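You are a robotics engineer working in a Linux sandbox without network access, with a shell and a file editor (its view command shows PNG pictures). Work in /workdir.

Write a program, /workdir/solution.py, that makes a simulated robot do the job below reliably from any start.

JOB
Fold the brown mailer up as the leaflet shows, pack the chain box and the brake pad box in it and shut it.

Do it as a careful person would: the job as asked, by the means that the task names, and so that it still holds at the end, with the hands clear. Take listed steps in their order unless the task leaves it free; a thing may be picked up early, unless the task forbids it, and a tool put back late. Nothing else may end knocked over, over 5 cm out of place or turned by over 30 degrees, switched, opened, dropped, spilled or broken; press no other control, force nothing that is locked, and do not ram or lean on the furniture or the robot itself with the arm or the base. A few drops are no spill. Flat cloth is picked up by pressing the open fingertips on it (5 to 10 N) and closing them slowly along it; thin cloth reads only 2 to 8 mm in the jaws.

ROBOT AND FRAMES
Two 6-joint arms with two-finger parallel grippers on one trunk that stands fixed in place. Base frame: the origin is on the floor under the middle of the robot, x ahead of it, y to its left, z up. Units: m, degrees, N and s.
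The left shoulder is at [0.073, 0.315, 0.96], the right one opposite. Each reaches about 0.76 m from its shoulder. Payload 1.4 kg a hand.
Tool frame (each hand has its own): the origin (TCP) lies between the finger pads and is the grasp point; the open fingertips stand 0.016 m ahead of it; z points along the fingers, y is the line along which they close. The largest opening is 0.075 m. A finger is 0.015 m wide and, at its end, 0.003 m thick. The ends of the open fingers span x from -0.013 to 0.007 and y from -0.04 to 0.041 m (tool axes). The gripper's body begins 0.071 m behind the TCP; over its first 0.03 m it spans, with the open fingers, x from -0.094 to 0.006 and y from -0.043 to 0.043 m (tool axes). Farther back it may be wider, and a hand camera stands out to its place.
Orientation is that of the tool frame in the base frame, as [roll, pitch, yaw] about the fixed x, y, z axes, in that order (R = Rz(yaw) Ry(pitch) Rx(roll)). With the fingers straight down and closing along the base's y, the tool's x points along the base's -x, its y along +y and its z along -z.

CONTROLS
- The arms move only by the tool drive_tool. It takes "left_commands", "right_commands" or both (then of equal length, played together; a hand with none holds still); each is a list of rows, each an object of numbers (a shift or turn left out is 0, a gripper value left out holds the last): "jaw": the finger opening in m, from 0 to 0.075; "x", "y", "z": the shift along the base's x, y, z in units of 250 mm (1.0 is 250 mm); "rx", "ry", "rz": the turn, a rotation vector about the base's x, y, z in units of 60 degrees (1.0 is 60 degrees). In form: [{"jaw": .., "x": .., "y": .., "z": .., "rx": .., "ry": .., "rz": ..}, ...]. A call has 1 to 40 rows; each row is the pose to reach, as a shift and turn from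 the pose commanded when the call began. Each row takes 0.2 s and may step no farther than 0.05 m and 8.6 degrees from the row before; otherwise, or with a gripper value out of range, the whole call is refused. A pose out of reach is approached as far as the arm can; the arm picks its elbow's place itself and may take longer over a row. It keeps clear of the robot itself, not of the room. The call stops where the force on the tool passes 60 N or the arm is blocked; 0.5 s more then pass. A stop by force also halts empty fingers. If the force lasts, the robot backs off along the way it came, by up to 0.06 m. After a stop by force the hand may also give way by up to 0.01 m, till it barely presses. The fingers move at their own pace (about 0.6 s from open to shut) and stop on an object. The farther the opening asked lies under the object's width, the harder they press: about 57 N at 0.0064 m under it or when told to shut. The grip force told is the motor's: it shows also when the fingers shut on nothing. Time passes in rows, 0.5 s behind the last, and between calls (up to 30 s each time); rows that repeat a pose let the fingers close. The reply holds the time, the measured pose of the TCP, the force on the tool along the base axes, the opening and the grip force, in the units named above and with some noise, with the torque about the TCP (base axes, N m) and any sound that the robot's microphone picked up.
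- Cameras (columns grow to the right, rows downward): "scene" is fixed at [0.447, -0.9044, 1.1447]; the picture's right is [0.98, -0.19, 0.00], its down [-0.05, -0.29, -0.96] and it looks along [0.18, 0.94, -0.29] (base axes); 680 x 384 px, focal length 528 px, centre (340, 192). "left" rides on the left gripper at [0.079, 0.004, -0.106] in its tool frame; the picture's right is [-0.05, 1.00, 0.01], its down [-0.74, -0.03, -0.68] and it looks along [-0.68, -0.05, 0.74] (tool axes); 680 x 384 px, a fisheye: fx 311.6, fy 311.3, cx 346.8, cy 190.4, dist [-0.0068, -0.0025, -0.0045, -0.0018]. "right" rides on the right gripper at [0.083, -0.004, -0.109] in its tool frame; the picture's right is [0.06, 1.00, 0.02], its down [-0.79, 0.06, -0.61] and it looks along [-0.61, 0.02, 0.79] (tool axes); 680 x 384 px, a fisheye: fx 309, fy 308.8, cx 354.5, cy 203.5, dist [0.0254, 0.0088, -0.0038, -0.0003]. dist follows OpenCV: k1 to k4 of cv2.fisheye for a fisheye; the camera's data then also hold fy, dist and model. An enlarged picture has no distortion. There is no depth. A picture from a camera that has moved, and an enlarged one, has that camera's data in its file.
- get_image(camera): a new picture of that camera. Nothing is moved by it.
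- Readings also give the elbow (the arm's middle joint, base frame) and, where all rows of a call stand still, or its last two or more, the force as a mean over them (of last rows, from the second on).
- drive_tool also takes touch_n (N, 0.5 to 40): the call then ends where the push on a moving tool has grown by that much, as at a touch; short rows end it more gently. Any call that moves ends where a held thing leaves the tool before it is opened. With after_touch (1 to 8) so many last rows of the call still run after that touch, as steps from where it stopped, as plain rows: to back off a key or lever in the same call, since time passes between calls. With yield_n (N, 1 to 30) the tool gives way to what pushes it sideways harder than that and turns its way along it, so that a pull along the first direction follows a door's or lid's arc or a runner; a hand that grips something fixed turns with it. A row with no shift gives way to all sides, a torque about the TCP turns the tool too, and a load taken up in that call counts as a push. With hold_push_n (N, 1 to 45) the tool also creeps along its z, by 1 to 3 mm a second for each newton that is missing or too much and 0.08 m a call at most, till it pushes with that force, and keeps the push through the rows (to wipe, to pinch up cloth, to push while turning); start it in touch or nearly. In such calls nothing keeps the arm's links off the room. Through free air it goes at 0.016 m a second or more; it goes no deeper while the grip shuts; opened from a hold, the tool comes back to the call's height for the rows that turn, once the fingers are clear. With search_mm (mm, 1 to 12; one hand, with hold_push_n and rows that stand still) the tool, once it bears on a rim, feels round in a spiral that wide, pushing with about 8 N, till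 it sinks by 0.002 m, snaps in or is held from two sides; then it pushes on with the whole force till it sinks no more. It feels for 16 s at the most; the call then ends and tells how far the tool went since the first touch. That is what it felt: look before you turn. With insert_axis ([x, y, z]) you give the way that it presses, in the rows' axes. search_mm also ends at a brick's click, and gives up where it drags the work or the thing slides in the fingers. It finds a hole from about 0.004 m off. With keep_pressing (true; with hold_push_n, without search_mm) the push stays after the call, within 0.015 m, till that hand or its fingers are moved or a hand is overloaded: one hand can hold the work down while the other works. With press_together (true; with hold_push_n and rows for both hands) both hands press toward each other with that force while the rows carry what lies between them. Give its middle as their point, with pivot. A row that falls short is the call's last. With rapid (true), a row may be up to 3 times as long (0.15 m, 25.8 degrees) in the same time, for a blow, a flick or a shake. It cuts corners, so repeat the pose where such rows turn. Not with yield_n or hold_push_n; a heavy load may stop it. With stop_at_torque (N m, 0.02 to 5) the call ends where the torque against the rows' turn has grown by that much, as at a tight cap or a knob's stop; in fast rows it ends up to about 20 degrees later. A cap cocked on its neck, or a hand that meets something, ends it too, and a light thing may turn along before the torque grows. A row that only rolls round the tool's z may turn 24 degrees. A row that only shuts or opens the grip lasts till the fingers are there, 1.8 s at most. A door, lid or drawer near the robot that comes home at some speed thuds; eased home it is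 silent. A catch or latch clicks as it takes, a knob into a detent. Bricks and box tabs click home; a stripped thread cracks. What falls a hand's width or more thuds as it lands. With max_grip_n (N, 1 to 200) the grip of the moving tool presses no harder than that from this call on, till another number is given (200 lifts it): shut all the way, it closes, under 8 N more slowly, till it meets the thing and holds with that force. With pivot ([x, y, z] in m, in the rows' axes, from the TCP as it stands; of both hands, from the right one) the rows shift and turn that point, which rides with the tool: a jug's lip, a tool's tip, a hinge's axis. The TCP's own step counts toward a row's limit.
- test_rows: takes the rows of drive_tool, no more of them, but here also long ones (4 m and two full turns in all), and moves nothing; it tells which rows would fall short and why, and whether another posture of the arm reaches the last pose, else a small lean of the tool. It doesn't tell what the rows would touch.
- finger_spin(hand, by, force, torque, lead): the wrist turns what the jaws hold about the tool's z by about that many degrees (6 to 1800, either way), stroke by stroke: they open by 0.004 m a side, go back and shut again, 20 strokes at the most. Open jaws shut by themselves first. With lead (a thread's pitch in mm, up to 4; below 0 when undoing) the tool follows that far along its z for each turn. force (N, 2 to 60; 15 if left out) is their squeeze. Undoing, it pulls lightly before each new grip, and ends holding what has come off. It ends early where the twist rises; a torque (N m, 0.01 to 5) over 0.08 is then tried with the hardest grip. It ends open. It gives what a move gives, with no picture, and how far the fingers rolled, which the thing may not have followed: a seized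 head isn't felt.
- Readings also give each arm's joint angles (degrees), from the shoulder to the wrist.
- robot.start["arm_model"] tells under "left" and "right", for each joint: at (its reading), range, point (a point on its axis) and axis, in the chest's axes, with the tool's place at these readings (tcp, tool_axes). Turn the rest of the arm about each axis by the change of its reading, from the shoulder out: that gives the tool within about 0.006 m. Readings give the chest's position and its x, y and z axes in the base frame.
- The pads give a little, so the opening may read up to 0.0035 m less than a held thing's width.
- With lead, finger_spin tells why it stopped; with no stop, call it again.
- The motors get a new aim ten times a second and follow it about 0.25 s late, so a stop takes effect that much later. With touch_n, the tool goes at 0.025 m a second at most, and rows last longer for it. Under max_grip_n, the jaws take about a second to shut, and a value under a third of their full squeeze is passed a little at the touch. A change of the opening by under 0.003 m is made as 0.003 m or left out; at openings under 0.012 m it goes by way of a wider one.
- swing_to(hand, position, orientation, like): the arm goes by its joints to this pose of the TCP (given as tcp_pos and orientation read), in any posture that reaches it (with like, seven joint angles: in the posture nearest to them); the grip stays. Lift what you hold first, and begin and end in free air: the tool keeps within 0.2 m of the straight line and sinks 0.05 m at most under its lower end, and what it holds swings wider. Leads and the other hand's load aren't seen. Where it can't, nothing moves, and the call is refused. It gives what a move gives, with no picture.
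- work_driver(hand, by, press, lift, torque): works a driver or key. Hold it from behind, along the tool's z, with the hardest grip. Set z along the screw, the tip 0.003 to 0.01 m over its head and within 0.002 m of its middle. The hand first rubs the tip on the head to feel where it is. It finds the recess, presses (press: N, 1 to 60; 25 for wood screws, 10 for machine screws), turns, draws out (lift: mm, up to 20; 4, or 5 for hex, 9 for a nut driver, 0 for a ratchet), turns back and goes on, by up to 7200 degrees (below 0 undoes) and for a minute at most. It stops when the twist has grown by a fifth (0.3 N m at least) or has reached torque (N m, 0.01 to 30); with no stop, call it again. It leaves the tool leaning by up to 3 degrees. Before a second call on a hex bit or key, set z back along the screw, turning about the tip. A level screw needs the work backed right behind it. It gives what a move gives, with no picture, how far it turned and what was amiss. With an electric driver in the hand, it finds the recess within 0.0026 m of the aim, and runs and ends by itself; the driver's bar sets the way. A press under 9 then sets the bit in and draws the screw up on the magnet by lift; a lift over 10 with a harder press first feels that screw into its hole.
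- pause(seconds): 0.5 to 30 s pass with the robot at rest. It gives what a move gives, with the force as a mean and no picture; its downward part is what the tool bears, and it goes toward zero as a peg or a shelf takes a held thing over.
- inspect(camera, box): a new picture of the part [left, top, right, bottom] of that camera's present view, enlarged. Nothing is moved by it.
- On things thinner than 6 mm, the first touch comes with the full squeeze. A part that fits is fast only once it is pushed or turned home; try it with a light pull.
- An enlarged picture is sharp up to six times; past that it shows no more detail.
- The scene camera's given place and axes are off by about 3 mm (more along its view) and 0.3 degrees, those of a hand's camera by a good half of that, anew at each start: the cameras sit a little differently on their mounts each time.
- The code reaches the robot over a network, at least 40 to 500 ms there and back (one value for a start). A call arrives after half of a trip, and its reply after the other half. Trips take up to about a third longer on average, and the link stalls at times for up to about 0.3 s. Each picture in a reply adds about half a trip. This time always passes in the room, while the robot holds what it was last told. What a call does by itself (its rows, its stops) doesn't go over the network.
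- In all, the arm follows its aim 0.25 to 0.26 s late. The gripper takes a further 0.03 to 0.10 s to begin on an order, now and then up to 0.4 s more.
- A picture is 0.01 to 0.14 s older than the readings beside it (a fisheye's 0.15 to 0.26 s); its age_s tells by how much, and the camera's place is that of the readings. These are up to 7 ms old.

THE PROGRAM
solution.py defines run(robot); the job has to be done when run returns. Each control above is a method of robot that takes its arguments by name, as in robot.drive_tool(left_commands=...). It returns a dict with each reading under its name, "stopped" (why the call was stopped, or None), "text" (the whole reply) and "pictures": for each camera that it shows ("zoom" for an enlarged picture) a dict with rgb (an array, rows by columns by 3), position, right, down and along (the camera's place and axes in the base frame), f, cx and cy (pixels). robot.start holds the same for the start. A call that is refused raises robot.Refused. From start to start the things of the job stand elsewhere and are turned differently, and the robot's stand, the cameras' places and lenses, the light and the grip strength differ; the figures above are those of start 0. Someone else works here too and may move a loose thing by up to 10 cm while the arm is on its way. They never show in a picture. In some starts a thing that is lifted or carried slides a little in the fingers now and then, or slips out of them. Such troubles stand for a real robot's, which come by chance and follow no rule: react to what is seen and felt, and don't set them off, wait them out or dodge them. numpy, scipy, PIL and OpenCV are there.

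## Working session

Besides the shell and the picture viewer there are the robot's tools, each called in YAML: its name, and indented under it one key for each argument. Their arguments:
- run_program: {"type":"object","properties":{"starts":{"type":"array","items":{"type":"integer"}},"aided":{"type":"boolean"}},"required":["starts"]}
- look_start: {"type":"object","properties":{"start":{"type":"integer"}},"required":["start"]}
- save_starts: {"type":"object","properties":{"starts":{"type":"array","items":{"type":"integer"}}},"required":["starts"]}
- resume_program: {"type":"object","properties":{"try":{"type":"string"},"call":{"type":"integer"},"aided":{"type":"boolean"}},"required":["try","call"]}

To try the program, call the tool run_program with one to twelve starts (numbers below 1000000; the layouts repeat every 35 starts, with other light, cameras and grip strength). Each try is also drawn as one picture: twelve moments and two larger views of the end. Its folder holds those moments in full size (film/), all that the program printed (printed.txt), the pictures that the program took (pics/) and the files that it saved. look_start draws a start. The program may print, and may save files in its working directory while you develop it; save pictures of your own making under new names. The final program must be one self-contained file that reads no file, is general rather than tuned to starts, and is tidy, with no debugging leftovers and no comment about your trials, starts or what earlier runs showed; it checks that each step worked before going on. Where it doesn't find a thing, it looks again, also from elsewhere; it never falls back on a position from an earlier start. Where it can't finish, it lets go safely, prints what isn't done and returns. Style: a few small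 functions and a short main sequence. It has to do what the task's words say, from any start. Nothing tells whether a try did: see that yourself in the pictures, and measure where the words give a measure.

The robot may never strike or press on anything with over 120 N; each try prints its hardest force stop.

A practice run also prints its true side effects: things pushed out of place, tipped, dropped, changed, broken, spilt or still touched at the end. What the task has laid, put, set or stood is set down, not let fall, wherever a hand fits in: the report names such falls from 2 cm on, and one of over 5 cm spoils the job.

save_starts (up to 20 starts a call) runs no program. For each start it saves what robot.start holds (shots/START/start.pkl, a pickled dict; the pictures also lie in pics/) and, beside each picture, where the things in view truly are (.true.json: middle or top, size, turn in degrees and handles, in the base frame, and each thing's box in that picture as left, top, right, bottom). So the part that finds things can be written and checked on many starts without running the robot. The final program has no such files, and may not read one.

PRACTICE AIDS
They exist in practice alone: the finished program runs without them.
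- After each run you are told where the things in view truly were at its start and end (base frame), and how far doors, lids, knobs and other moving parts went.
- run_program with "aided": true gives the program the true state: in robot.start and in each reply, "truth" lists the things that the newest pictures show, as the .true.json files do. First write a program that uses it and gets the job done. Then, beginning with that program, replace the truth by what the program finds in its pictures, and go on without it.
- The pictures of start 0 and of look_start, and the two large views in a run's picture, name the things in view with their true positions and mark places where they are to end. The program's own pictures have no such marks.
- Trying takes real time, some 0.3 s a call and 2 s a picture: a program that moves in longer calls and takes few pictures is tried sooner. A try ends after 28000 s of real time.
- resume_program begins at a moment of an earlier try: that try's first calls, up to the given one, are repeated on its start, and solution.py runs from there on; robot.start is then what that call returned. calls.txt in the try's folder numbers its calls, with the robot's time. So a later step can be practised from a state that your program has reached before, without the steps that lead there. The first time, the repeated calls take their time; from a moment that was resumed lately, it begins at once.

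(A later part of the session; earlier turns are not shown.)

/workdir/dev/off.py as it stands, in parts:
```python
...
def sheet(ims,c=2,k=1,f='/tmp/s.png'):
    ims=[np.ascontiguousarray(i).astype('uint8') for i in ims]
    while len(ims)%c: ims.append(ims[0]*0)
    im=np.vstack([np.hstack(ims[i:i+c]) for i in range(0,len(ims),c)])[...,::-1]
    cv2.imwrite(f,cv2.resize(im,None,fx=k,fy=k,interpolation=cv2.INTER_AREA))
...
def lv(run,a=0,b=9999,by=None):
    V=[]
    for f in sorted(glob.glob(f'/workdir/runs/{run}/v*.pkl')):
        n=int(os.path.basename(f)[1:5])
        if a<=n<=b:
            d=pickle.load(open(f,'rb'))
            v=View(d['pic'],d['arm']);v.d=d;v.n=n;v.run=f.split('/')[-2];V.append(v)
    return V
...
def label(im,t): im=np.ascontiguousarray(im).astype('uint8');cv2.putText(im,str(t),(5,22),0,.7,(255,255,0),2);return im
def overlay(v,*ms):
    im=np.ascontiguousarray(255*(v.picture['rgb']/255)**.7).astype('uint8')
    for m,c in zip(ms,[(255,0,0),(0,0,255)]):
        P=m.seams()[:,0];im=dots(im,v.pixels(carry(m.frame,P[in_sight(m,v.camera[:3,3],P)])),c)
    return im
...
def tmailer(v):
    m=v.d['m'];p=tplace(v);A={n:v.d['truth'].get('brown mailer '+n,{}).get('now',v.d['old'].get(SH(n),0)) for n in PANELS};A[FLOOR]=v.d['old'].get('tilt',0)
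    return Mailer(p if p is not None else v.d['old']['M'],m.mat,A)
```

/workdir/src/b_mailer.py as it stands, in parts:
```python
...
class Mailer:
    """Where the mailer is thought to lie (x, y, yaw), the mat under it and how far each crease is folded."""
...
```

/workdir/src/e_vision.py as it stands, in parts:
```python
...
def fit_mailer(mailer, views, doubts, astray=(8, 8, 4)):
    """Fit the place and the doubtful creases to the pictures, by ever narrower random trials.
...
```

```bash
cd /workdir; cat src/k_lid.py src/l_main.py src/i_walls.py
```

```text
# ---------------------------------------------------------------- shutting the lid

def fold_wing(rig, mailer, side):
    """Swing a wing round with one fingertip; the other finger comes to back the lid."""
    def at(angle):
        tip = mailer.spot(WING[RIGHT], (122, 162, -2), {LID: np.interp(angle, (0, 20, 90), (0, 9, 0)), WING[RIGHT]: angle})
        rig.arms[side].jaw = jaw = 57 - tip[1] if angle > 90 else 43
        return tongs(mailer, side, tip + jaw / 2 * Y, 62)

    hold_down(rig, mailer, -side)
    approach(rig, mailer, side, at(-15), 43)
    mailer.hoped = {WING[side]: 93, LID: 0}
    for angle in (15, 40, 65, 90, 110, 125, 140, 152, 162):
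        rig.labour(side, [at(angle)], 6)
    rig.wait(12)
    for jaw in (35, 55, 75):
        rig.arms[side].jaw = jaw
        rig.ease(side, [tongs(mailer, side, (50, 59 - jaw / 2, 109), 62)], 4)
    withdraw(rig, mailer, side)
    withdraw(rig, mailer, -side)
    observe(rig, mailer, side, (60, 30, 110))
    return mailer.angles[WING[side]] > 80


def fold_flap(rig, mailer, side):
    """Pinch the tuck flap and turn it about its crease."""
    def at(lid, flap, y=231):
        return tongs(mailer, side, mailer.spot(FLAP, (20, y, 1.5), {BACK: 89, LID: lid, FLAP: flap}), 45, lid + flap)

    hold_down(rig, mailer, -side)
    approach(rig, mailer, side, at(mailer.angles[LID], mailer.angles[FLAP]), 50)
    mailer.hoped = {LID: -3, FLAP: 51}
    rig.grip(side, 0, 25)
    rig.arms[side].push = 3 * mailer.frame[:3, 1] - 8 * Z
    rig.trace({side: [at(-4, 10), at(-6, 30), at(-10, 60), at(-15, 91)]}, 3)
    rig.wait(20)
    rig.ease(side, [at(-8, 75), at(0, 52)], 3)
    rig.grip(side, 20)
    rig.trace({side: [at(0, 50, 295)]})
    withdraw(rig, mailer, side)
    withdraw(rig, mailer, -side)
    observe(rig, mailer, side, (60, 30, 130))
    return mailer.angles[FLAP] > 42


def tuck_flap(rig, mailer, side):
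    """With one finger on the flap and one on the lid, bend the flap on and bring it in behind the front wall.

    It is the flap's spring that keeps the lid shut, so the flap is bent no farther than it has to be.
    """
    arc = [tongs(mailer, side, mailer.spot(FLAP, (15, 264, -3), {LID: lid, FLAP: flap}) + 25 * Y, 45)
           for lid, flap in ((0, 30), (0, 48), (6, 55), (8, 65), (8, 77), (8, 90), (8, 102))]
    approach(rig, mailer, side, arc[0], 50, 130)
    rig.labour(side, arc[1:], 6)
    for lid in (18, 28, 36, 42, 46, 49, 51, 54, 57, 61, 66):
        angles = {LID: lid, FLAP: np.interp(lid, (36, 51), (106, 111))}
        front, back = mailer.spot(FLAP, (15, 261, -1), angles), mailer.spot(LID, (15, 183, -1), angles)
        rig.arms[side].jaw = norm(back - front)
        rig.labour(side, [tongs(mailer, side, (front + back) / 2, 45, bearing((back - front)[1:]))], 7)


def guide_flap(rig, mailer, side):
    """With the lid half shut, push the flap's edge back with a finger that then leads it in like a shoehorn."""
    def at(lid, flap, gap=0):
        lean = np.interp(lid + flap, (145, 175), (0, 22))
        edge = mailer.spot(FLAP, (25, 277, 0), {LID: lid, FLAP: flap})
        return tongs(mailer, side, edge - rot(X, lean) @ (0, 35 + gap, 14), 38, lean)

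    approach(rig, mailer, side, at(53, 52, 15), 60)
    rig.labour(side, [at(53, flap) for flap in (52, 70, 85, 97, 105, 110, 111)] + [at(lid, 113) for lid in (56, 59, 62)], 7)


def shut_lid(rig, mailer, side):
    """One hand tucks the flap in; the other takes the lid over and presses it home."""
    if mailer.angles[LID] < 62:
        hold_down(rig, mailer, -side)
        mailer.hoped = {LID: 91, FLAP: 88}
        (tuck_flap if mailer.angles[LID] < 45 else guide_flap)(rig, mailer, side)
    arc = [tongs(mailer, -side, mailer.spot(LID, (62, 200, -3), {LID: angle}), 52) for angle in (45, 60, 68, 75, 82, 90)]
    approach(rig, mailer, -side, arc[0], 0, 110)
    mailer.hoped = {LID: 91, FLAP: 88}
    rig.labour(-side, arc[1:4], 6)
    if side in rig.came_in:
        rig.ease(side, [rig.arms[side].goal @ shift(z=-45)], 4)
        withdraw(rig, mailer, side)
    rig.labour(-side, arc[4:])
    rig.press({-side: -8 * Z})
    rig.wait(20)
    withdraw(rig, mailer, -side)
    rig.wait(5)
    observe(rig, mailer, side)
    return mailer.angles[LID] > 84


# ---------------------------------------------------------------- the job

STEPS = [
    ('moving the chain box aside', clear_box, CHAIN),
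    ('moving the brake pad box aside', clear_box, PADS),
    ('laying the blank square', square_blank),
    ('lifting a wing', lift_wing, RIGHT),
    ('bending the back wall', bend_back, RIGHT),
    ('raising the front wall', raise_front, RIGHT),
    ('raising the back wall', raise_back, LEFT),
    *(('folding the ' + ear[side], fold_ear, side, ear) for side in (LEFT, RIGHT) for ear in (BACK_EAR, FRONT_EAR)),
    *(('locking the ' + INNER[side], lock_side, side) for side in (RIGHT, LEFT)),
    ('packing the chain box', pack_box, CHAIN, CARD),
    ('packing the brake pad box', pack_box, PADS, CARD + BOX_SIZE[CHAIN][2]),
    *(('folding the ' + WING[side], fold_wing, side) for side in (LEFT, RIGHT)),
    ('folding the tuck flap', fold_flap, RIGHT),
    ('shutting the lid', shut_lid, RIGHT),
]


def let_go(rig, mailer):
    """Set a held box back where it lay and take the hands clear, the holding one last."""
    for side, arm in sorted(rig.arms.items(), key=lambda entry: -entry[1].push[2]):
        with suppress(Trouble, rig.robot.Refused):
            if arm.opening > arm.jaw + 35:
                rig.reach({side: arm.pickup}, 0, max(25, arm.goal[2, 3]))
                rig.grip(side, 75)
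            withdraw(rig, mailer, side)
            rig.rise(side)


def attempt(rig, mailer, what, step, *arguments):
    """Repeat a step until it is seen to have worked."""
    for again in range(4):
        try:
            if mailer.hoped or again and any(mailer.angles.values()):
                observe(rig, mailer, LEFT if 'left' in what else RIGHT)
            if mailer.angles[BACK] > 70 and mailer.angles[LID] < 15 and (abs(way_home(mailer)) > (25, 35, 12)).any():
                square_tray(rig, mailer)
            if step(rig, mailer, *arguments):
                return
            reason = 'it did not come out right'
        except (Trouble, rig.robot.Refused) as trouble:
            reason = trouble
            let_go(rig, mailer)
    raise Trouble('%s failed: %s' % (what, reason))


def run(robot):
    rig, steps = Rig(robot), list(STEPS)
    try:
        mailer = survey(rig)[0]
        while steps:
            attempt(rig, mailer, *steps[0])
            del steps[0]
    except (Trouble, robot.Refused) as trouble:
        print('Stopped: %s. Not done: %s.' % (trouble, ', '.join(step[0] for step in steps)))
# ---------------------------------------------------------------- the front and back walls

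def behind_wall(mailer, wall, angle, x, radius, under):
    return mailer.spot(wall, (x, (54 + radius) * PANELS[wall][2][1], -under), {FLOOR: 0, wall: angle})


def lift_wing(rig, mailer, side):
    """Push a finger's pad against a wing's edge and bend it up, so that a finger fits under it."""
    def edge(angle, gap=0):
        return finger(mailer, side, mailer.spot(WING[RIGHT], (135.4 + gap, 175, -0.5), {WING[RIGHT]: angle}), 8, 30, 40)

    inward = -side * mailer.frame[:3, 0]
    hold_down(rig, mailer, -side, (45, 170))
    approach(rig, mailer, side, edge(0, 5), 40)
    mailer.hoped = {WING[side]: 22}
    rig.press({side: -4 * Z})
    rig.arms[side].push = 11 * inward - 3 * Z
    rig.trace({side: [edge(0)]}, 1)
    rig.arms[side].push = 11 * inward
    rig.trace({side: [edge(15), edge(28)]}, 4)
    rig.arms[side].push = 7 * inward
    rig.trace({side: [edge(42)]}, 4)
    rig.ease(side, [edge(30), edge(25, 15)], 4)
    observe(rig, mailer, side, (70, 80, 0))
    return mailer.angles[WING[side]] > 10


def bend_back(rig, mailer, side):
    """Slide one finger in under a wing and bend the back wall part way up by the lid."""
    hold_down(rig, mailer, -side, (10, -5))
    approach(rig, mailer, side, finger(mailer, side, (146, 172, 4), 64, 25, 72), 72, 40)
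    rig.trace({side: [finger(mailer, side, (92, 166, 5), 64, 25, 72)]})
    arc = [finger(mailer, side, behind_wall(mailer, BACK, angle, x, 108, under), lean, slant, 72)
           for angle, x, under, lean, slant in ((4, 80, 0, 66, 25), (8, 66, 5, 68, 25), (16, 60, 7, 72, 20),
                                                (30, 60, 9, 76, 15), (48, 60, 10, 76, 15), (66, 60, 10, 76, 15),
                                                (84, 60, 10, 76, 15), (30, 175, 9, 76, 15))]
    mailer.hoped = {BACK: 34, WING[side]: 15}
    rig.labour(side, arc[:7], 8)
    rig.ease(side, arc[5:2:-1] + arc[7:])
    observe(rig, mailer, side, (50, 60, 30))
    return mailer.angles[BACK] > 26


def tip_up(rig, mailer, side):
    """Press the bent-up lid down on the mat: the blank rocks over, and the front wall stands clear of the mat."""
    arc = [finger(mailer, side, behind_wall(mailer, BACK, part * mailer.angles[BACK], 122, 112, -3), 0, 34, 72)
           for part in (1.5, 1, 0.6, 0.3)]
    withdraw(rig, mailer, -side)
    approach(rig, mailer, side, arc[0], 72, 130)
    mailer.hoped = {FLOOR: mailer.angles[BACK]}
    rig.trace({side: arc}, 6)
    rig.wait(2)
    rig.trace({side: arc[::-1]})
    observe(rig, mailer, side)
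    if mailer.angles[FLOOR] < 10:
        raise Trouble('the blank did not rock over')


def raise_front(rig, mailer, side):
    """Crease the front wall far past upright and hold it there, as the card springs back."""
    if mailer.angles[FRONT] < 20:
        tip_up(rig, mailer, side)
    arc = [mailer.hand(side, behind_wall(mailer, FRONT, angle, 45, np.interp(angle, (10, 70), (42, 47)), np.interp(angle, (10, 30, 90), (5, 12, 3))),
                       0, 42, np.interp(angle, (50, 130), (-65, -25)))
           for angle in (10, 25, 40, 55, 70, 85, 100, 115, 130, 143, 148, 148)]
    approach(rig, mailer, side, shift(*20 * Z - 18 * mailer.frame[:3, 1]) @ arc[0], 0, 130)
    rig.trace({side: arc[:1]})
    press_on(rig, mailer, -side, tongs(mailer, -side, (-10, 33, CARD + 0.5), 35), 22)
    mailer.angles[FLOOR], mailer.hoped = 0, {FRONT: 85}
    rig.labour(side, arc, 10)
    rig.wait(20)
    rig.ease(side, arc[:3:-1])
    observe(rig, mailer, side, (50, 0, 30))
    return mailer.angles[FRONT] > 80


def raise_back(rig, mailer, side):
    """Crease the back wall likewise, by the lid, holding the blank by a side strip."""
    def at(angle, x=None):
        radius, under = np.interp(angle, (115, 143), (105, 70)), np.interp(angle, (45, 90, 140), (14, 10, 5))
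        point = behind_wall(mailer, BACK, angle, x or np.interp(angle, (85, 130), (60, 30)), radius, under)
        lean, slant = np.interp(angle, (18, 40, 85, 130), (66, 72, 72, 55)), np.interp(angle, (20, 70), (25, 12))
        return finger(mailer, side, point, lean, slant)

    hold_down(rig, mailer, -side, (204, 0))
    start = min(mailer.angles[BACK] - 5, 70)
    approach(rig, mailer, side, at(start, 175), 0)
    mailer.hoped = {BACK: 85, WING[-side]: 10}
    rig.labour(side, map(at, (*np.linspace(start, 130, 8), 143, 148, 148)), 10)
    rig.wait(20)
    rig.ease(side, [*map(at, range(145, 54, -15)), at(55, 175)])
    observe(rig, mailer, side)
    return mailer.angles[BACK] > 82.5
```

```bash
cd /workdir; cat src/d_motion.py src/g_around.py
```

```text
class Rig:
    """Moves the hands, in true poses of the world frame, and takes pictures."""

    def __init__(self, robot):
        self.robot = robot
        self.arms = {side: Arm(robot.start, side) for side in (LEFT, RIGHT)}
        self.unsure, self.came_in, self.clicks = set(self.arms), {}, 0

    def call(self, control, **arguments):
        reply = getattr(self.robot, control)(**arguments)
        for arm in self.arms.values():
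            arm.read(reply)
        self.clicks += sum(line.count('click') for line in re.findall(r'heard.*', reply['text']))
        return reply

    def wait(self, seconds):
        self.call('pause', seconds=seconds)

    def play(self, tracks, **options):
        """Run rows of joint angles, for one arm or both."""
        count = min(40, max(map(len, tracks.values())))
        arms, before = [self.arms[side] for side in tracks], {side: arm.reading for side, arm in self.arms.items()}
        rows = {arm.name + '_commands': arm.rows([*track, *[track[-1]] * count][:count]) for arm, track in zip(arms, tracks.values())}
        reply = self.call('drive_tool', **rows, **options)
        stopped, short = reply['stopped'], re.findall(r'short by ([\d.]+) m and ([\d.]+)', reply['text'])
        if stopped or short:
            self.unsure |= set(self.arms)
        if stopped:  # a stop makes each arm's order the pose that it had under its load
            for side, arm in self.arms.items():
                arm.order = arm.reading if side in tracks else before[side]
        if stopped and 'left the tool' in stopped:
            count = int(re.search(r'\d+|$', stopped)[0] or count) - 1
            tracks = {side: [*tracks.get(side, []), *[tracks.get(side, [arm.aim])[-1]] * 8] for side, arm in self.arms.items()}
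        elif stopped or any(1000 * float(metres) + float(degrees) > 12 for metres, degrees in short):
            for arm in self.arms.values() if stopped else arms:
                arm.aim, arm.order, arm.push, arm.load = arm.joints, arm.order if stopped else arm.reading, 0 * Z, 0 * Z
            raise Trouble('a move fell short (%s)' % (stopped or 'out of reach'))
        if count < max(map(len, tracks.values())):
            self.play({side: track[min(count, len(track) - 1):] for side, track in tracks.items()}, **options)

    def joints_for(self, side, target, seed=None):
        arm = self.arms[side]
        joints, margin = arm.solve(target, seed)
        if margin < -15:
            raise Trouble('a place is out of reach for the %s hand' % arm.name)
        return joints if margin > 2 else arm.within_limits(joints)

    def trace(self, paths, pace=10, **options):
        """Take hands along straight lines through poses, by so many mm a row; two hands keep in step."""
        tracks = {side: [self.arms[side].aim] for side in paths}
        last = [self.arms[side].goal for side in paths]
        for poses in zip(*paths.values()):
            steps = [np.r_[(b - a)[:3, 3], untwist(b @ inv(a))[3:]] for a, b in zip(last, poses)]
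            count = 1 + int(max(max(norm(step[:3]) / pace, norm(step[3:]) / 7) for step in steps))
            for side, start, step in zip(paths, last, steps):
                for part in np.arange(1, count + 1) / count:
                    target = pose(rot(step[3:], part) @ start[:3, :3], start[:3, 3] + part * step[:3])
                    tracks[side].append(self.joints_for(side, target, tracks[side][-1]))
            last = poses
        self.play({side: track[1:] for side, track in tracks.items()}, **options)

    def labour(self, side, path, most=10):
        """Trace against a load: at each pose the push is set anew by how far the soft wrist trails."""
        arm = self.arms[side]
        for target in path:
            self.trace({side: [target]}, 6)
            push = arm.push + 0.2 * arm.lag
            arm.push = push / max(1, norm(push) / most)

    def ease(self, side, path, pace=10):
        """Trace while the push dies away."""
        self.arms[side].push = 0 * Z
        self.trace({side: path}, pace)

    def glide(self, targets):
        """Take hands through free air to poses, joint by joint."""
        tracks = {}
        for side, target in targets.items():
            arm, end = self.arms[side], self.joints_for(side, target)
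            poses = [arm.chain(joints)[0] for joints in np.linspace(arm.aim, end, 9)]
            steps = [untwist(inv(a) @ b) for a, b in zip(poses, poses[1:])]
            count = 1 + int(8 * max(max(norm(step[:3]) / 40, norm(step[3:]) / 8) for step in steps))
            tracks[side] = np.linspace(arm.aim, end, count + 1)[1:]
        self.play(tracks)
        for side in self.unsure & set(targets):
            self.restate(self.arms[side])

    def rise(self, *sides, height=90):
        """Stop pushing and take the hands straight up."""
        if any(self.arms[side].push.any() for side in sides):
            self.press(dict.fromkeys(sides, 0 * Z))
        goals = {side: self.arms[side].goal for side in sides}
        self.trace({side: [shift(z=max(0, height - goal[2, 3])) @ goal] for side, goal in goals.items()}, 20)

    def reach(self, targets, jaw, height=120):
        """Go up, over and gently down to poses."""
        self.rise(*targets, height=height)
        for side in targets:
            self.arms[side].jaw = jaw
        self.glide({side: shift(z=height - target[2, 3]) @ target for side, target in targets.items()})
        self.trace({side: [shift(z=6) @ target, shift(z=3) @ target, target] for side, target in targets.items()}, 20)

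    def restate(self, arm):
        """Rows are relative: give the pose once outright, so that the robot's order is known."""
        tcp = arm.order @ inv(TIPS)
        angles = Rotation.from_matrix(tcp[:3, :3]).as_euler('xyz', degrees=True)
        self.call('swing_to', hand=arm.name, position=list(tcp[:3, 3] / 1000), orientation=list(angles))
        self.unsure.discard(arm.side)

    def park(self, *sides):
        self.glide({side: hand_at((290, -430 * side, 200), 180 + 30 * side) for side in sides})

    def grip(self, side, jaw, force=200):
        self.arms[side].jaw = jaw
        self.play({side: [self.arms[side].aim] * 2}, max_grip_n=force)

    def press(self, pushes):
        """Push with these forces from where the hands stand, and through the moves that follow."""
        for side, push in pushes.items():
            self.arms[side].push = push
        count = 1 + int(max(norm(arm.push - arm.load) for arm in self.arms.values()) / PUSH_STEP)
        self.play({side: [self.arms[side].aim] * count for side in pushes})

    def look(self, side):
        arm = self.arms[side]
        self.wait(0.5)
        return View(self.robot.get_image(camera=arm.name)['pictures'][arm.name], arm)


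# ---------------------------------------------------------------- moving about the mailer

def finger(mailer, side, point, out, toward_robot, jaw=0):
    """A hand that closes along the mailer's x and leans outward, with its outer fingertip at the point."""
    return mailer.hand(side, point, -90, out) @ pose(rot(Y, -toward_robot), (0, side * jaw / 2, 0))


def tongs(mailer, side, point, out, toward_robot=0):
    """A hand that leans outward and closes across the mailer's x, turned about that toward the robot."""
    turn = about(np.multiply(point, (side, 1, 1)), X, toward_robot)
    return mailer.frame @ turn @ inv(mailer.frame) @ mailer.hand(side, point, 0, out)


def way_out(mailer, side, hand, height):
    """From a pose up, outward and to a place beside the mailer where a hand can turn freely."""
    x, y, z = carry(inv(mailer.frame), hand[:3, 3])
    z = max(z, height)
    stops = *[(x, y, z)] * 3, (side * max(side * x, 160), y, z), (185 * side, -15, 130)
    return [pose(hand[:3, :3], point) for point in carry(mailer.frame, stops)]


def withdraw(rig, mailer, side):
    if rig.arms[side].load.any():
        rig.press({side: 0 * Z})
    if side in rig.came_in:
        if rig.arms[side].jaw + 1.5 < rig.arms[side].opening < 30:
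            rig.grip(side, 30)
        rig.trace({side: way_out(mailer, side, rig.arms[side].goal, rig.came_in.pop(side))}, 25)


def approach(rig, mailer, side, target, jaw, height=90):
    withdraw(rig, mailer, side)
    *way, beside = way_out(mailer, side, target, height)
    rig.arms[side].jaw = jaw
    rig.glide({side: beside})
    rig.came_in[side] = height
    rig.trace({side: way[::-1] + [shift(z=up) @ target for up in (6, 3, 0)]}, 20)


def observe(rig, mailer, side, middle=(65, 25, 30)):
    """See where the mailer lies and how its creases stand: as they were, or as hoped for after working them."""
    views, states = [], [mailer.hoped, {}] if mailer.hoped else [{}]
    if LID in mailer.hoped:
        states += [{LID: 30}, {LID: 55}]
    doubts = {**{name: 3 for name, angle in mailer.angles.items() if angle % 90}, **dict.fromkeys(mailer.hoped, 10)}
    near = [0], (8, 8, 4)
    far = [25 * Z, -25 * Z, *(60 * heading(angle) for angle in range(0, 360, 60))], (30, 30, 12)
    withdraw(rig, mailer, side)
    for camera, enough in ((100, 0.42), (135, 0.38), (170, 0.3)):
        views.append(look_at(rig, side, mailer.hand(side, middle, 0)[:3, 3], 330, 10, -camera * side))
        for moves, astray in (near, far):
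            guesses = [Mailer(mailer.place + move, mailer.mat, {**mailer.angles, **state}) for move in moves for state in states]
            fitted, share = max((fit_mailer(guess, views, doubts, astray) for guess in guesses), key=lambda fit: fit[1])
            if share > enough + 0.25 * (FLAP in mailer.hoped):
                mailer.angles.update({name: fitted.angles[name] for name in mailer.hoped})
                for name in (FRONT_EAR[side], BACK_EAR[side], WING[side]):
                    if mailer.angles[BACK] > 70 and not mailer.locked(name):
                        mailer.angles[name] += scan_crease(fitted, views, name) - fitted.angles[name]
                mailer.place, mailer.hoped = fitted.place, {}
                return
    raise Trouble('the mailer does not look as it should')


def press_on(rig, mailer, side, spot, jaw, height=90):
    approach(rig, mailer, side, spot, jaw, height)
    rig.press({side: -28 * Z})


def hold_down(rig, mailer, side, where=None):
    """Press the mailer on the mat, and see with the other hand that it is still where it was.

    Open fingers press at a given place. Else the hand presses the floor, pinches its side wall once that stands,
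    or presses on that wall's top once the lid is ready to come down.
    """
    for _ in range(4):
        if where:
            spot, jaw = mailer.hand(side, (*where, CARD), -where[1] / 3, 34 + where[0] / 25, -where[1] / 3), 70
        elif mailer.angles[FLAP] > 35:
            spot, jaw = finger(mailer, side, (94, 0, 63), 35, 15, 5), 5
        elif mailer.locked(INNER[side]):
            spot, jaw = finger(mailer, side, (89.5, -22, 48), 0, 38), None
        else:
            spot, jaw = mailer.hand(side, (44, 28, CARD), 0, 33, -46), 0
        if rig.arms[side].push.any() and norm(rig.arms[side].goal - spot) < 10:
            return
        if not where:
            withdraw(rig, mailer, -side)
        pinch_wall(rig, mailer, side, spot) if jaw is None else press_on(rig, mailer, side, spot, jaw)
        observe(rig, mailer, -side)
    raise Trouble('the mailer does not stay under the hand')


def pinch_wall(rig, mailer, side, spot):
    approach(rig, mailer, side, spot, 40)
    rig.grip(side, 0, 25)
    if not 5 < rig.arms[side].opening < 16:
        raise Trouble('a side wall was missed')
    rig.press({side: -15 * Z})


def push_against(rig, mailer, side, outward, down=0):
    """Push along the mailer's x with one hand, while the holding hand pushes back."""
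    push = outward * side * mailer.frame[:3, 0]
    rig.press({side: push - down * Z, -side: rig.arms[-side].push * Z - push / 2})
```

```bash
cd /workdir; cat runs/079_start26/log.txt; echo; tail -n 6 runs/079_start3/log.txt; for s in 12 23 25; do echo == $s; sed -n '/^S18/,$p' runs/079_start$s/log.txt; done
```

```text
survey 20 [428.1  41.1 -78.2] res [0.33, 0.74, 0.46] G [-1.1  0.7 -0.2] cpu 10
S0 @64 moving the chain box aside
S1 @86 moving the brake pad box aside
S2 @108 laying the blank square
S3 @134 lifting a wing
  #140 see[ 1.7 -1.   0.6] 
  #151 see[0.2 0.8 0.7] rw=16/16 
S4 @151 bending the back wall
  #159 see[ 3.8  0.1 -0. ] rw=16/16 
  #174 see[ 1.5 -0.2  0.5] bw=35/34 rw=17/17 
S5 @174 raising the front wall
  #185 see[-7.2  2.2  0.5] f=33/34 bw=35/34 rw=17/17 
  #209 see[1.4 1.6 0.4] fw=74/85 bw=35/31 rw=17/16 
  not done @209 [415.3  -1.2 -89.8] M[ 1.6 -1.4 -0.4] bw=31 fw=85 lfe=-6 rfe=-6 rw=16
  #213 see[ 2.8  1.3 -0.1] fw=74/85 bw=35/31 rw=17/16 
  #239 see[ 1.6  0.3 -0.3] fw=76/85 bw=35/32 rw=17/16 
  not done @239 [415.5  -2.6 -89.5] M[ 0.2 -1.6  0.3] bw=32 fw=85 lfe=-8 rfe=-8 rw=16
  #243 see[ 1.5  0.2 -0.4] fw=76/85 bw=35/32 rw=17/16 
  #269 see[ 0.6 -0.1  0. ] fw=76/86 bw=35/32 rw=17/16 
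  not done @269 [414.5  -3.  -89.2] M[-0.1 -0.6 -0. ] bw=32 fw=86 lfe=-9 rfe=-9 rw=16
  #273 see[ 3.2  0.1 -0.7] fw=76/86 bw=35/32 rw=17/16 

  #624 see[-0.9  0.6 -0.1] l=-2/-1 tf=52/53 lw=92/94 rw=101/94 
S18 @624 shutting the lid
  #630 see[-1.1  0.   0. ] l=-2/-1 tf=52/53 lw=92/94 rw=101/94 
  >>#642 stopped in row 2 (right hand): the held thing left the tool; the commanded pose is now the measured one
  >>#644 stopped in row 1 (right hand): the held thing left the tool; the commanded pose is now the measured one
  #672 see[ 0.  -1.4 -0.5] l=87/92 tf=87/88 lw=92/94 rw=101/94 
== 12
S18 @701 shutting the lid
  #707 see[-0.3  0.1  0. ] l=-2/-1 tf=54/53 lw=94/94 rw=100/92 
  SABOTAGE tuck_flap
  #745 see[-2.1  0.7 -0.1] l=55/86 tf=55/45 lw=94/94 rw=100/92 
  not done @745 [413.    0.9 -84.6] M[0.9 2.1 0.1] lbe=90 lfe=90 liw=90 low=90 lwt=89 lw=94 rbe=90 rfe=90 riw=103 row=90 rwt=76 rw=92
  #749 see[-1.4  0.9 -0.4] l=55/86 tf=55/45 lw=94/94 rw=100/92 
  #755 see[-1.   0.9 -0.3] l=55/54 tf=55/48 lw=94/94 rw=100/92 
  #786 see[-0.7  0.4 -0.8] l=55/54 tf=51/49 lw=94/94 rw=100/92 
  not done @786 [455.2  31.  -58.3] M[0.8 0.4 0.8] bw=91 lbe=90 lfe=90 liw=86 low=90 lwt=93 lw=94 l=54 rfe=90 rwt=76 rw=92 tf=49
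  #790 see[ 0.3 -0.1 -0.9] l=55/54 tf=51/49 lw=94/94 rw=100/92 
  #796 see[ 0.2  0.1 -0.7] l=55/54 tf=51/49 lw=94/94 rw=100/92 
  trouble @796 a place is out of reach for the right hand
  #804 see[-0.2 -0.4 -0.6] l=90/54 tf=91/49 lw=94/94 rw=100/92 
== 23
S18 @607 shutting the lid
  #613 see[-0.2  0.1  0.2] l=-2/-1 tf=53/53 lw=95/94 rw=99/94 
  SABOTAGE tuck_flap
  #651 see[ 0.4 -0.3 -0.6] l=56/86 tf=44/46 lw=95/94 rw=99/94 
  not done @651 [407.3  28.7 -85.4] M[-0.3 -0.4  0.6] lbe=90 lfe=90 liw=96 low=90 lwt=83 lw=94 rfe=90 riw=100 row=90 rwt=79 rw=94 tf=46
  #655 see[ 0.8 -0.6 -0.6] l=56/86 tf=44/46 lw=95/94 rw=99/94 
  #661 see[ 1.1 -0.  -0.7] l=56/54 tf=44/46 lw=95/94 rw=99/94 
  #692 see[ 0.5 -1.6 -0.5] l=46/44 tf=48/53 lw=95/94 rw=99/94 
  not done @692 [461.3  44.5 -63.3] M[-1.7  0.3  0.5] lbe=90 lfe=90 liw=95 low=90 lwt=85 lw=94 l=44 rfe=90 row=90 rwt=79 rw=94 tf=53
  #696 see[-1.1  2.3 -0.9] l=46/44 tf=48/53 lw=95/94 rw=99/94 
  #702 see[-1.1  3.  -0.5] l=46/44 tf=48/53 lw=95/94 rw=99/94 
  trouble @702 a place is out of reach for the right hand
  #710 see[-0.7  3.4 -0.3] l=45/44 tf=51/53 lw=95/94 rw=99/94 
== 25
S18 @593 shutting the lid
  #599 see[ 0.5 -0.5 -0.2] l=-2/-1 tf=52/53 lw=96/95 rw=94/95 
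  SABOTAGE tuck_flap
  #637 see[-0.4  0.7 -0.3] l=56/85 tf=44/46 lw=96/95 rw=94/95 
  not done @637 [412.1   0.6 -87.1] M[0.7 0.3 0.3] lbe=90 lfe=90 liw=96 low=90 lwt=83 lw=95 rbe=90 rfe=90 riw=97 row=90 rwt=82 rw=95
  #641 see[-0.9  1.8 -0.4] l=56/85 tf=44/46 lw=96/95 rw=94/95 
  #647 see[-0.3  1.8 -0.6] l=56/54 tf=44/47 lw=96/95 rw=94/95 
  #678 see[ 0.2 -0.9 -0.3] l=55/54 tf=61/59 lw=96/95 rw=94/95 
  not done @678 [466.6  31.3 -62.1] M[-0.9  0.2  0.3] bw=91 lbe=90 lfe=90 liw=93 low=90 lwt=87 lw=95 l=54 rfe=90 rwt=82 rw=95 tf=59
  #682 see[ 0.  -0.9  0.6] l=55/54 tf=61/61 lw=96/95 rw=94/95 
  #688 see[0.5 0.6 0.2] l=55/54 tf=61/59 lw=96/95 rw=94/95 
  trouble @688 a place is out of reach for the right hand
  #696 see[0.  0.7 0.6] l=55/54 tf=55/61 lw=96/95 rw=94/95 
```

```bash
cd /workdir; cat src/e_vision.py; cat dev/off.py
```

```text
# ---------------------------------------------------------------- pictures

def sample(image, pixels):
    flat = pixels.reshape(-1, pixels.shape[-2], 2).astype(np.float32)
    return cv2.remap(image, flat, None, cv2.INTER_LINEAR).reshape(pixels.shape[:-1] + image.shape[2:])


def blurred(image, sigma):
    return cv2.GaussianBlur(image.astype(np.float32), (0, 0), sigma)


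FINGER = np.array([(8, 34, 3), (8, 44, 3), (-8, 34, 3), (-50, 34, -50), (12, 50, -28), (14, 62, -55)])


class View:
    """A picture of a hand's camera, with the places that show the mat and that may show card."""

    def __init__(self, picture, arm):
        self.picture, self.arm, self.joints, self.reading = picture, arm, arm.joints, arm.reading
        self.camera = self.placed(arm.errors)
        self.rgb = blurred(picture['rgb'], 0.6)
        red, green, blue = cv2.split(blurred(picture['rgb'], 1.5) + 10)
        self.blueness = np.log(blue / green)
        plain = (green > 60) & (self.blueness < 0.05)
        self.mat_tint = arm.mat_tint or np.percentile(np.log(red / green)[plain], 4)
        self.redness = np.log(red / green) - self.mat_tint
        self.mat = blurred(plain & (self.redness < 0.16), 1)
        self.card = blurred((red > 80) & (self.redness > 0.23), 1)

    def placed(self, errors):
        return self.arm.correction(self.joints, errors) @ self.reading @ pose(rot(errors[10:13])) @ self.arm.mount

    def pixels(self, points, camera=None):
        camera, picture = self.camera if camera is None else camera, self.picture
        rays = (points - camera[:3, 3]) @ camera[:3, :3]
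        across = np.hypot(rays[..., 0], rays[..., 1]) + 1e-9
        angle = np.arctan2(across, rays[..., 2])
        radius = np.where(angle < 1.15, angle * np.polyval([*picture['dist'][::-1], 1], angle ** 2), 9)
        focal, centre = (picture['f'], picture['fy']), (picture['cx'] - 0.5, picture['cy'] - 0.5)
        return rays[..., :2] * (radius / across)[..., None] * focal + centre

    @cached_property
    def edges(self):
        """For three blurs, the strength and the doubled direction of the edges, those of the own fingers left out."""
        shades = np.log(blurred(self.picture['rgb'], 1) + 15)
        down, right = np.gradient(shades, axis=(0, 1))
        edges = np.dstack([(down ** 2 - right ** 2).sum(2), -2 * (down * right).sum(2)])
        edges /= blurred((down ** 2 + right ** 2).sum(2), 3)[..., None] + 0.002
        for side in (LEFT, RIGHT):
            cv2.fillConvexPoly(edges, cv2.convexHull(np.int32(self.pixels(FINGER * (1, side, 1), self.arm.mount))), 0)
        return {blur: blurred(edges, blur) for blur in (1, 2, 4)}

    def across(self, points, normals, camera=None):
        """The pixels of points on level edges and the edges' outward normals in the picture."""
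        pixels = self.pixels(points, camera)
        along = self.pixels(points + np.cross(Z, normals), camera) - pixels
        return pixels, along[:, ::-1] * (-1, 1) / (norm(along, axis=1)[:, None] + 1e-9)


def level_grid(cell, height):
    return np.stack(np.meshgrid(np.arange(0, 1000, cell), np.arange(-700, 700, cell), height, indexing='ij'), -1)[:, :, 0]


def patches(mask, grid):
    """The outlines of a mask's patches, as places on the grid."""
    contours = cv2.findContours(np.uint8(mask), cv2.RETR_EXTERNAL, cv2.CHAIN_APPROX_NONE)[0]
    return [np.float32(grid[contour[:, 0, 1], contour[:, 0, 0], :2]) for contour in contours if len(contour) > 50]


CELL = 4
GRID = level_grid(CELL, 0)
BLANK_EDGE, BLANK_NORMALS = (np.vstack(part) for part in zip(*EDGES.values()))


def search_blank(view):
    """Roughly where the flat blank lies, by its outline against the mat."""
    pixels = view.pixels(GRID)
    mat, card = sample(view.mat, pixels), sample(view.card, pixels)
    best = (-np.inf, None)
    for yaw in range(0, 360, 5):
        shape = np.zeros((161, 161), np.float32)
        for *_, outline in PANELS.values():
            cv2.fillConvexPoly(shape, np.int32(80.5 + (outline @ rot(Z, yaw)[:2, :2].T)[:, ::-1] / CELL), 1)
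        ring = cv2.dilate(shape, np.ones((17, 17))) - shape
        score = cv2.matchTemplate(card - 2 * mat, shape, cv2.TM_CCORR) + 3 * cv2.matchTemplate(mat, ring, cv2.TM_CCORR)
        _, top, _, (column, row) = cv2.minMaxLoc(score)
        best = max(best, (top, (*GRID[row + 80, column + 80, :2], wrap(yaw))))
    return np.array(best[1], float)


def peak(profiles):
    """The height and the fractional index of each row's highest value."""
    index = np.clip(profiles.argmax(1), 1, profiles.shape[1] - 2)
    before, top, after = (profiles[np.arange(len(index)), index + k] for k in (-1, 0, 1))
    return top, index + np.clip((before - after) / (2 * (before - 2 * top + after) - 1e-6), -1, 1)


def sight_blank(view, camera, doubt):
    """The camera's pose in the flat blank's frame and its weight, from a guess off by up to doubt degrees."""
    edge, normals = BLANK_EDGE + CARD * Z, BLANK_NORMALS

    def contrast(trial):
        inner, outer = (view.pixels(edge[::3] + gap * normals[::3], trial) for gap in (-7, 7))
        return sample(view.card, inner) @ sample(view.mat, outer)

    turns = np.arange(-doubt, doubt + 0.1)
    camera = max((camera @ pose(rot((a, b, c))) for a in turns for b in turns for c in turns[::2]), key=contrast)
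    near_mat, red = cv2.dilate(view.mat, np.ones((5, 5))), view.rgb[..., 0].copy()
    for reach in (16, 12, 8, 5, 3, 2, 2):
        pixels, out = view.across(edge, normals, camera)
        line = pixels[:, None] + np.arange(-reach - 1, reach + 1.1, 0.5)[:, None] * out[:, None]
        likely = sample(view.card, line - 3 * out[:, None]) * sample(near_mat, line + 3 * out[:, None]) > 0.3
        shades = sample(red, line)
        drop, index = peak((shades[:, :-2] - shades[:, 2:]) * likely[:, 1:-1])
        seen = (drop > 10) & (pixels > 3).all(1) & (pixels < np.subtract(red.shape[::-1], 4)).all(1)
        found = pixels + (index / 2 - reach - 0.4)[:, None] * out
        for _ in range(3):
            miss, slope = jacobian(lambda move: ((view.pixels(edge[seen], camera @ twist(move)) - found[seen])
                                                 * out[seen]).sum(1), np.zeros(6))
            weighted = slope.T / (1 + (5 * miss / reach) ** 2)
            weight = weighted @ slope + 0.02 * np.eye(6)
            camera = camera @ twist(-np.linalg.solve(weight, weighted @ miss))
    if (abs(miss) < 1).sum() < max(100, 0.8 * seen.sum()):
        return None
    return camera, np.linalg.cholesky(inv(0.5 * inv(weight) + np.diag([0.1] * 3 + [0.004] * 3))).T


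def align_camera(arm, views):
    """Correct the camera's place on the hand by where it shows the open fingertips."""
    tips, found = np.array([(4.2, -39.2, -1), (4.2, 39.2, -1)]), []
    mean, steps = np.mean([view.rgb[..., 1] for view in views], 0), np.arange(-10, 10, 0.125)
    for guess in views[0].pixels(tips, arm.mount):
        patch = guess + np.stack(np.meshgrid(steps, steps + 3), -1)
        shades = sample(mean, patch)
        found.append(patch[2 * shades < np.median(shades[:40]) + np.percentile(shades, 2)][:400].mean(0))
    miss, slope = jacobian(lambda move: (views[0].pixels(tips, arm.mount @ shift(*move)) - found).ravel(), np.zeros(3))
    move = -np.linalg.lstsq(slope, miss, rcond=None)[0]
    if norm(move) < 9:
        arm.mount = arm.mount @ shift(*move)


def calibrate(arms, place, sights):
    """Fit both arms' errors and the blank's place to the cameras' poses as seen against the blank."""
    size = len(USUAL_ERRORS)
    usual, spread = np.r_[place, USUAL_ERRORS, USUAL_ERRORS], np.r_[[100] * 3, ERROR_SPREAD, ERROR_SPREAD]
    values = np.r_[place, arms[LEFT].errors, arms[RIGHT].errors]
    for _ in range(2):
        normal, pull = np.diag(spread ** -2.0), (usual - values) / spread ** 2
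        for view, camera, weight in sights:
            own = np.r_[:3, 3 + size * (view.arm.side == RIGHT) + np.arange(size)]
            miss, slope = jacobian(lambda v: weight @ untwist(inv(lying(*v[:3]) @ camera) @ view.placed(v[3:])),
                                   values[own])
            normal[np.ix_(own, own)] += slope.T @ slope
            pull[own] -= slope.T @ miss
        values = values + np.linalg.solve(normal, pull)
    place, arms[LEFT].errors, arms[RIGHT].errors = np.split(values, [3, 3 + size])
    return place


def find_mat(views):
    """The mat's corners."""
    votes = sum(sample(view.mat - 0.7 * (view.rgb.max(2) > 60), view.pixels(GRID)) for view in views)
    outline = max(patches(blurred(votes > 0.1, 3) > 0.5, GRID), key=cv2.contourArea)
    return cv2.boxPoints(cv2.minAreaRect(outline)).astype(float)


CHAIN, PADS = 'chain box', 'brake pad box'
BOX_SIZE = {CHAIN: (125, 52, 19), PADS: (73, 48, 17)}


def spot_box(view, name, floor=0):
    """Where a box lies (x, y, yaw): a patch of its size that keeps its shape over a wide range of tints."""
    grid = level_grid(2, floor + BOX_SIZE[name][2])
    pixels = view.pixels(grid)
    tint = sample((view.blueness + 0.3 if name == CHAIN else view.redness - 0.3) * (view.rgb.max(2) > 40), pixels)
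    tint[norm(grid[..., :2] - view.camera[:2, 3], axis=-1) > 380] = 0
    found = []
    for level in np.arange(0.05, tint.max(), 0.02):
        for outline in patches(tint > level, grid):
            centre, size, yaw = cv2.minAreaRect(outline)
            excess = np.subtract(sorted(size, reverse=True), BOX_SIZE[name][:2])
            if abs(excess).max() < 13 and cv2.contourArea(outline) > 0.8 * np.prod(size):
                found.append(np.r_[centre, yaw + 90 * (size[1] > size[0])])
    alike = max(([other for other in found if norm((other - one)[:2]) < 8] for one in found), key=len, default=[])
    return alike[len(alike) // 2] if len(alike) >= 3 else None


def seam(outline):
    """Pairs of points along an outline, in the middle of the card, and a third one inside it."""
    return np.array([[(*(start + part * run + step), CARD / 2) for step in (0, run / norm(run), -3 * normal)]
                     for start, run, normal in zip(*sides_of(outline)) for part in np.arange(2, norm(run), 5) / norm(run)])


SEAMS = {name: seam(outline) for name, (*_, outline) in PANELS.items()}


def in_sight(mailer, eye, points):
    """Which points, in the mailer's frame, are not hidden by any of its panels."""
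    clear = np.ones(len(points), bool)
    for name, fold in list(mailer.folds().items())[1:]:
        near, far = carry(inv(mailer.frame @ fold), eye), carry(inv(fold), points)
        crossing = far + (near - far) * (far[:, 2] / (far[:, 2] - near[2]))[:, None]
        clear &= (far[:, 2] * np.sign(near[2]) > -CARD) | (outside(PANELS[name][3], crossing) > 0)
    return clear


def agreement(view, guess, points, blur):
    """For trial sets of seam points near those of a guess: the length that edges bear out, and the length in view."""
    seams = guess.seams()
    here, ahead, inside = view.pixels(carry(guess.frame, seams)).transpose(1, 0, 2)
    turn = 2 * np.arctan2(*(ahead - here).T[::-1])
    seen = in_sight(guess, view.camera[:3, 3], seams[:, 0])
    pixels = view.pixels(points[:, seen])
    along = (sample(view.edges[blur], pixels) * np.c_[np.cos(turn), np.sin(turn)][seen]).sum(-1)
    cells = np.zeros((len(points), 120 * 70), np.float32)  # so that no edge counts twice
    np.put_along_axis(cells, np.int32(pixels / 6).clip(0, (119, 69)) @ (1, 120), along, 1)
    return np.array([cells.sum(1) - sample(view.mat, pixels + (inside - here)[seen]).sum(1) / 2, (cells != 0).sum(1)])


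def fit_mailer(mailer, views, doubts, astray=(8, 8, 4)):
    """Fit the place and the doubtful creases to the pictures, by ever narrower random trials.

    Returns the fitted mailer and the share of its seams that the pictures bear out.
    """
    def trial(values):
        return Mailer(values[:3], mailer.mat, {**mailer.angles, **dict(zip(doubts, values[3:]))})

    random = np.random.default_rng(0)
    values = usual = np.r_[mailer.place, [mailer.angles[name] for name in doubts]]
    spread = np.r_[astray, list(doubts.values())]
    scatter = np.diag(spread ** 2.0)
    for blur in (4, 4, 4, 4, 2, 2, 2, 2, 1, 1, 1, 1):
        points, slope = jacobian(lambda v: carry(lying(*v[:3]), trial(v).seams()[:, 0]).ravel(), values)
        moves = random.multivariate_normal(0 * values, scatter, 300)
        points = np.float32(points + moves @ slope.T).reshape(len(moves), -1, 3)
        scores, lengths = sum(agreement(view, trial(values), points, blur) for view in views)
        scores = scores - (((values + moves - usual) / spread) ** 2).sum(1)
        best = moves[np.argsort(scores)[-30:]]
        values, scatter = values + best.mean(0), 0.15 * scatter + 0.85 * best.T @ best / len(best)
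    return trial(values), scores.mean() / (1 + lengths.mean())


def scan_crease(mailer, views, name):
    """A crease's angle, tried over its whole range: it stays as it is unless the pictures clearly show another."""
    def merit(angle):
        guess = Mailer(mailer.place, mailer.mat, {**mailer.angles, name: angle})
        points = carry(guess.frame, guess.seams()[None, :, 0])
        return sum(agreement(view, guess, points, 2)[:, 0] @ (1, -0.1) for view in views)

    best = max(range(-11, 110, 4), key=merit)
    return best if merit(best) > merit(mailer.angles[name]) + 7 else mailer.angles[name]


import sys,pickle,time,glob,os;sys.path.insert(0,'/workdir/dev');import build;build.load(globals())
np.set_printoptions(precision=2,suppress=True,linewidth=220)
def load_views(run,arms=None,pat='v*'):
    st=int(run.split('start')[1])
    if arms is None:
        s=pickle.load(open(f'/workdir/shots/{st%35}/start.pkl','rb'));arms={k:Arm(s,k) for k in (LEFT,RIGHT)}
    V=[]
    for f in sorted(glob.glob(f'/workdir/runs/{run}/{pat}.pkl')):
        d=pickle.load(open(f,'rb'));a=arms[d['side']];p=d['pic'];a.joints=d['hands'][d['side']][2]
        a.reading=d.get('reading',from_axes([p['right'],p['down'],p['along']],p['position'])@inv(a.mount))
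        v=View(p,a);v.d=d;v.n=int(os.path.basename(f)[1:5]);V.append(v)
    return arms,V
def sheet(ims,c=2,k=1,f='/tmp/s.png'):
    ims=[np.ascontiguousarray(i).astype('uint8') for i in ims]
    while len(ims)%c: ims.append(ims[0]*0)
    im=np.vstack([np.hstack(ims[i:i+c]) for i in range(0,len(ims),c)])[...,::-1]
    cv2.imwrite(f,cv2.resize(im,None,fx=k,fy=k,interpolation=cv2.INTER_AREA))
def dots(im,u,col=(255,0,0),r=1):
    im=np.ascontiguousarray(im).copy()
    for p in u:
        if abs(p).max()<3000: cv2.circle(im,tuple(np.round(p).astype(int).tolist()),r,col,-1)
    return im
import json
def truth(s):
    T={}
    for f in glob.glob(f'/workdir/shots/{s}/pics/*.true.json'):
        d=json.load(open(f))
        for t in (d if isinstance(d,list) else d.get('things',d)): T[t['name']]=t
    return T
def lv(run,a=0,b=9999,by=None):
    V=[]
    for f in sorted(glob.glob(f'/workdir/runs/{run}/v*.pkl')):
        n=int(os.path.basename(f)[1:5])
        if a<=n<=b:
            d=pickle.load(open(f,'rb'))
            v=View(d['pic'],d['arm']);v.d=d;v.n=n;v.run=f.split('/')[-2];V.append(v)
    return V
def tplace(v,name='brown mailer'):
    t=v.d['truth'].get(name)
    if t: T=v.d['G']@lying(*1000*np.array(t['centre'][:2]),t['yaw']);return np.r_[T[:2,3],bearing(T[:,0])]
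def label(im,t): im=np.ascontiguousarray(im).astype('uint8');cv2.putText(im,str(t),(5,22),0,.7,(255,255,0),2);return im
def overlay(v,*ms):
    im=np.ascontiguousarray(255*(v.picture['rgb']/255)**.7).astype('uint8')
    for m,c in zip(ms,[(255,0,0),(0,0,255)]):
        P=m.seams()[:,0];im=dots(im,v.pixels(carry(m.frame,P[in_sight(m,v.camera[:3,3],P)])),c)
    return im
SH=lambda n:''.join(w[0] for w in n.split())
def tmailer(v):
    m=v.d['m'];p=tplace(v);A={n:v.d['truth'].get('brown mailer '+n,{}).get('now',v.d['old'].get(SH(n),0)) for n in PANELS};A[FLOOR]=v.d['old'].get('tilt',0)
    return Mailer(p if p is not None else v.d['old']['M'],m.mat,A)
```

```bash
cd /workdir/dev; python - <<'E'
from off import *
V=lv('079_start26',205,214)
ims=[]
for v in V:
    t=tmailer(v);m=v.d['m']
    print(v.n,v.d['by'],m.hoped,m.angles[FRONT])
    doubts = {**{name: 3 for name, angle in m.angles.items() if angle % 90}, **dict.fromkeys(m.hoped, 10)}
    g=Mailer(m.place,m.mat,{**m.angles,**m.hoped})
    f,s=fit_mailer(g,[v],doubts);print(f.place-t.place,f.angles[FRONT],s)
    ims+=[label(overlay(v,t,f),v.n),label(overlay(v),v.n)]
sheet(ims,2)
E
```

```text
209 look_at {'front wall': 85} 0.0
[1.4 1.6 0.4] 74.46679574373536 0.5164055530981972
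213 look_at {} 74.46679574373536
[ 2.8  1.3 -0.1] 83.04722471553252 0.550328680183328
```

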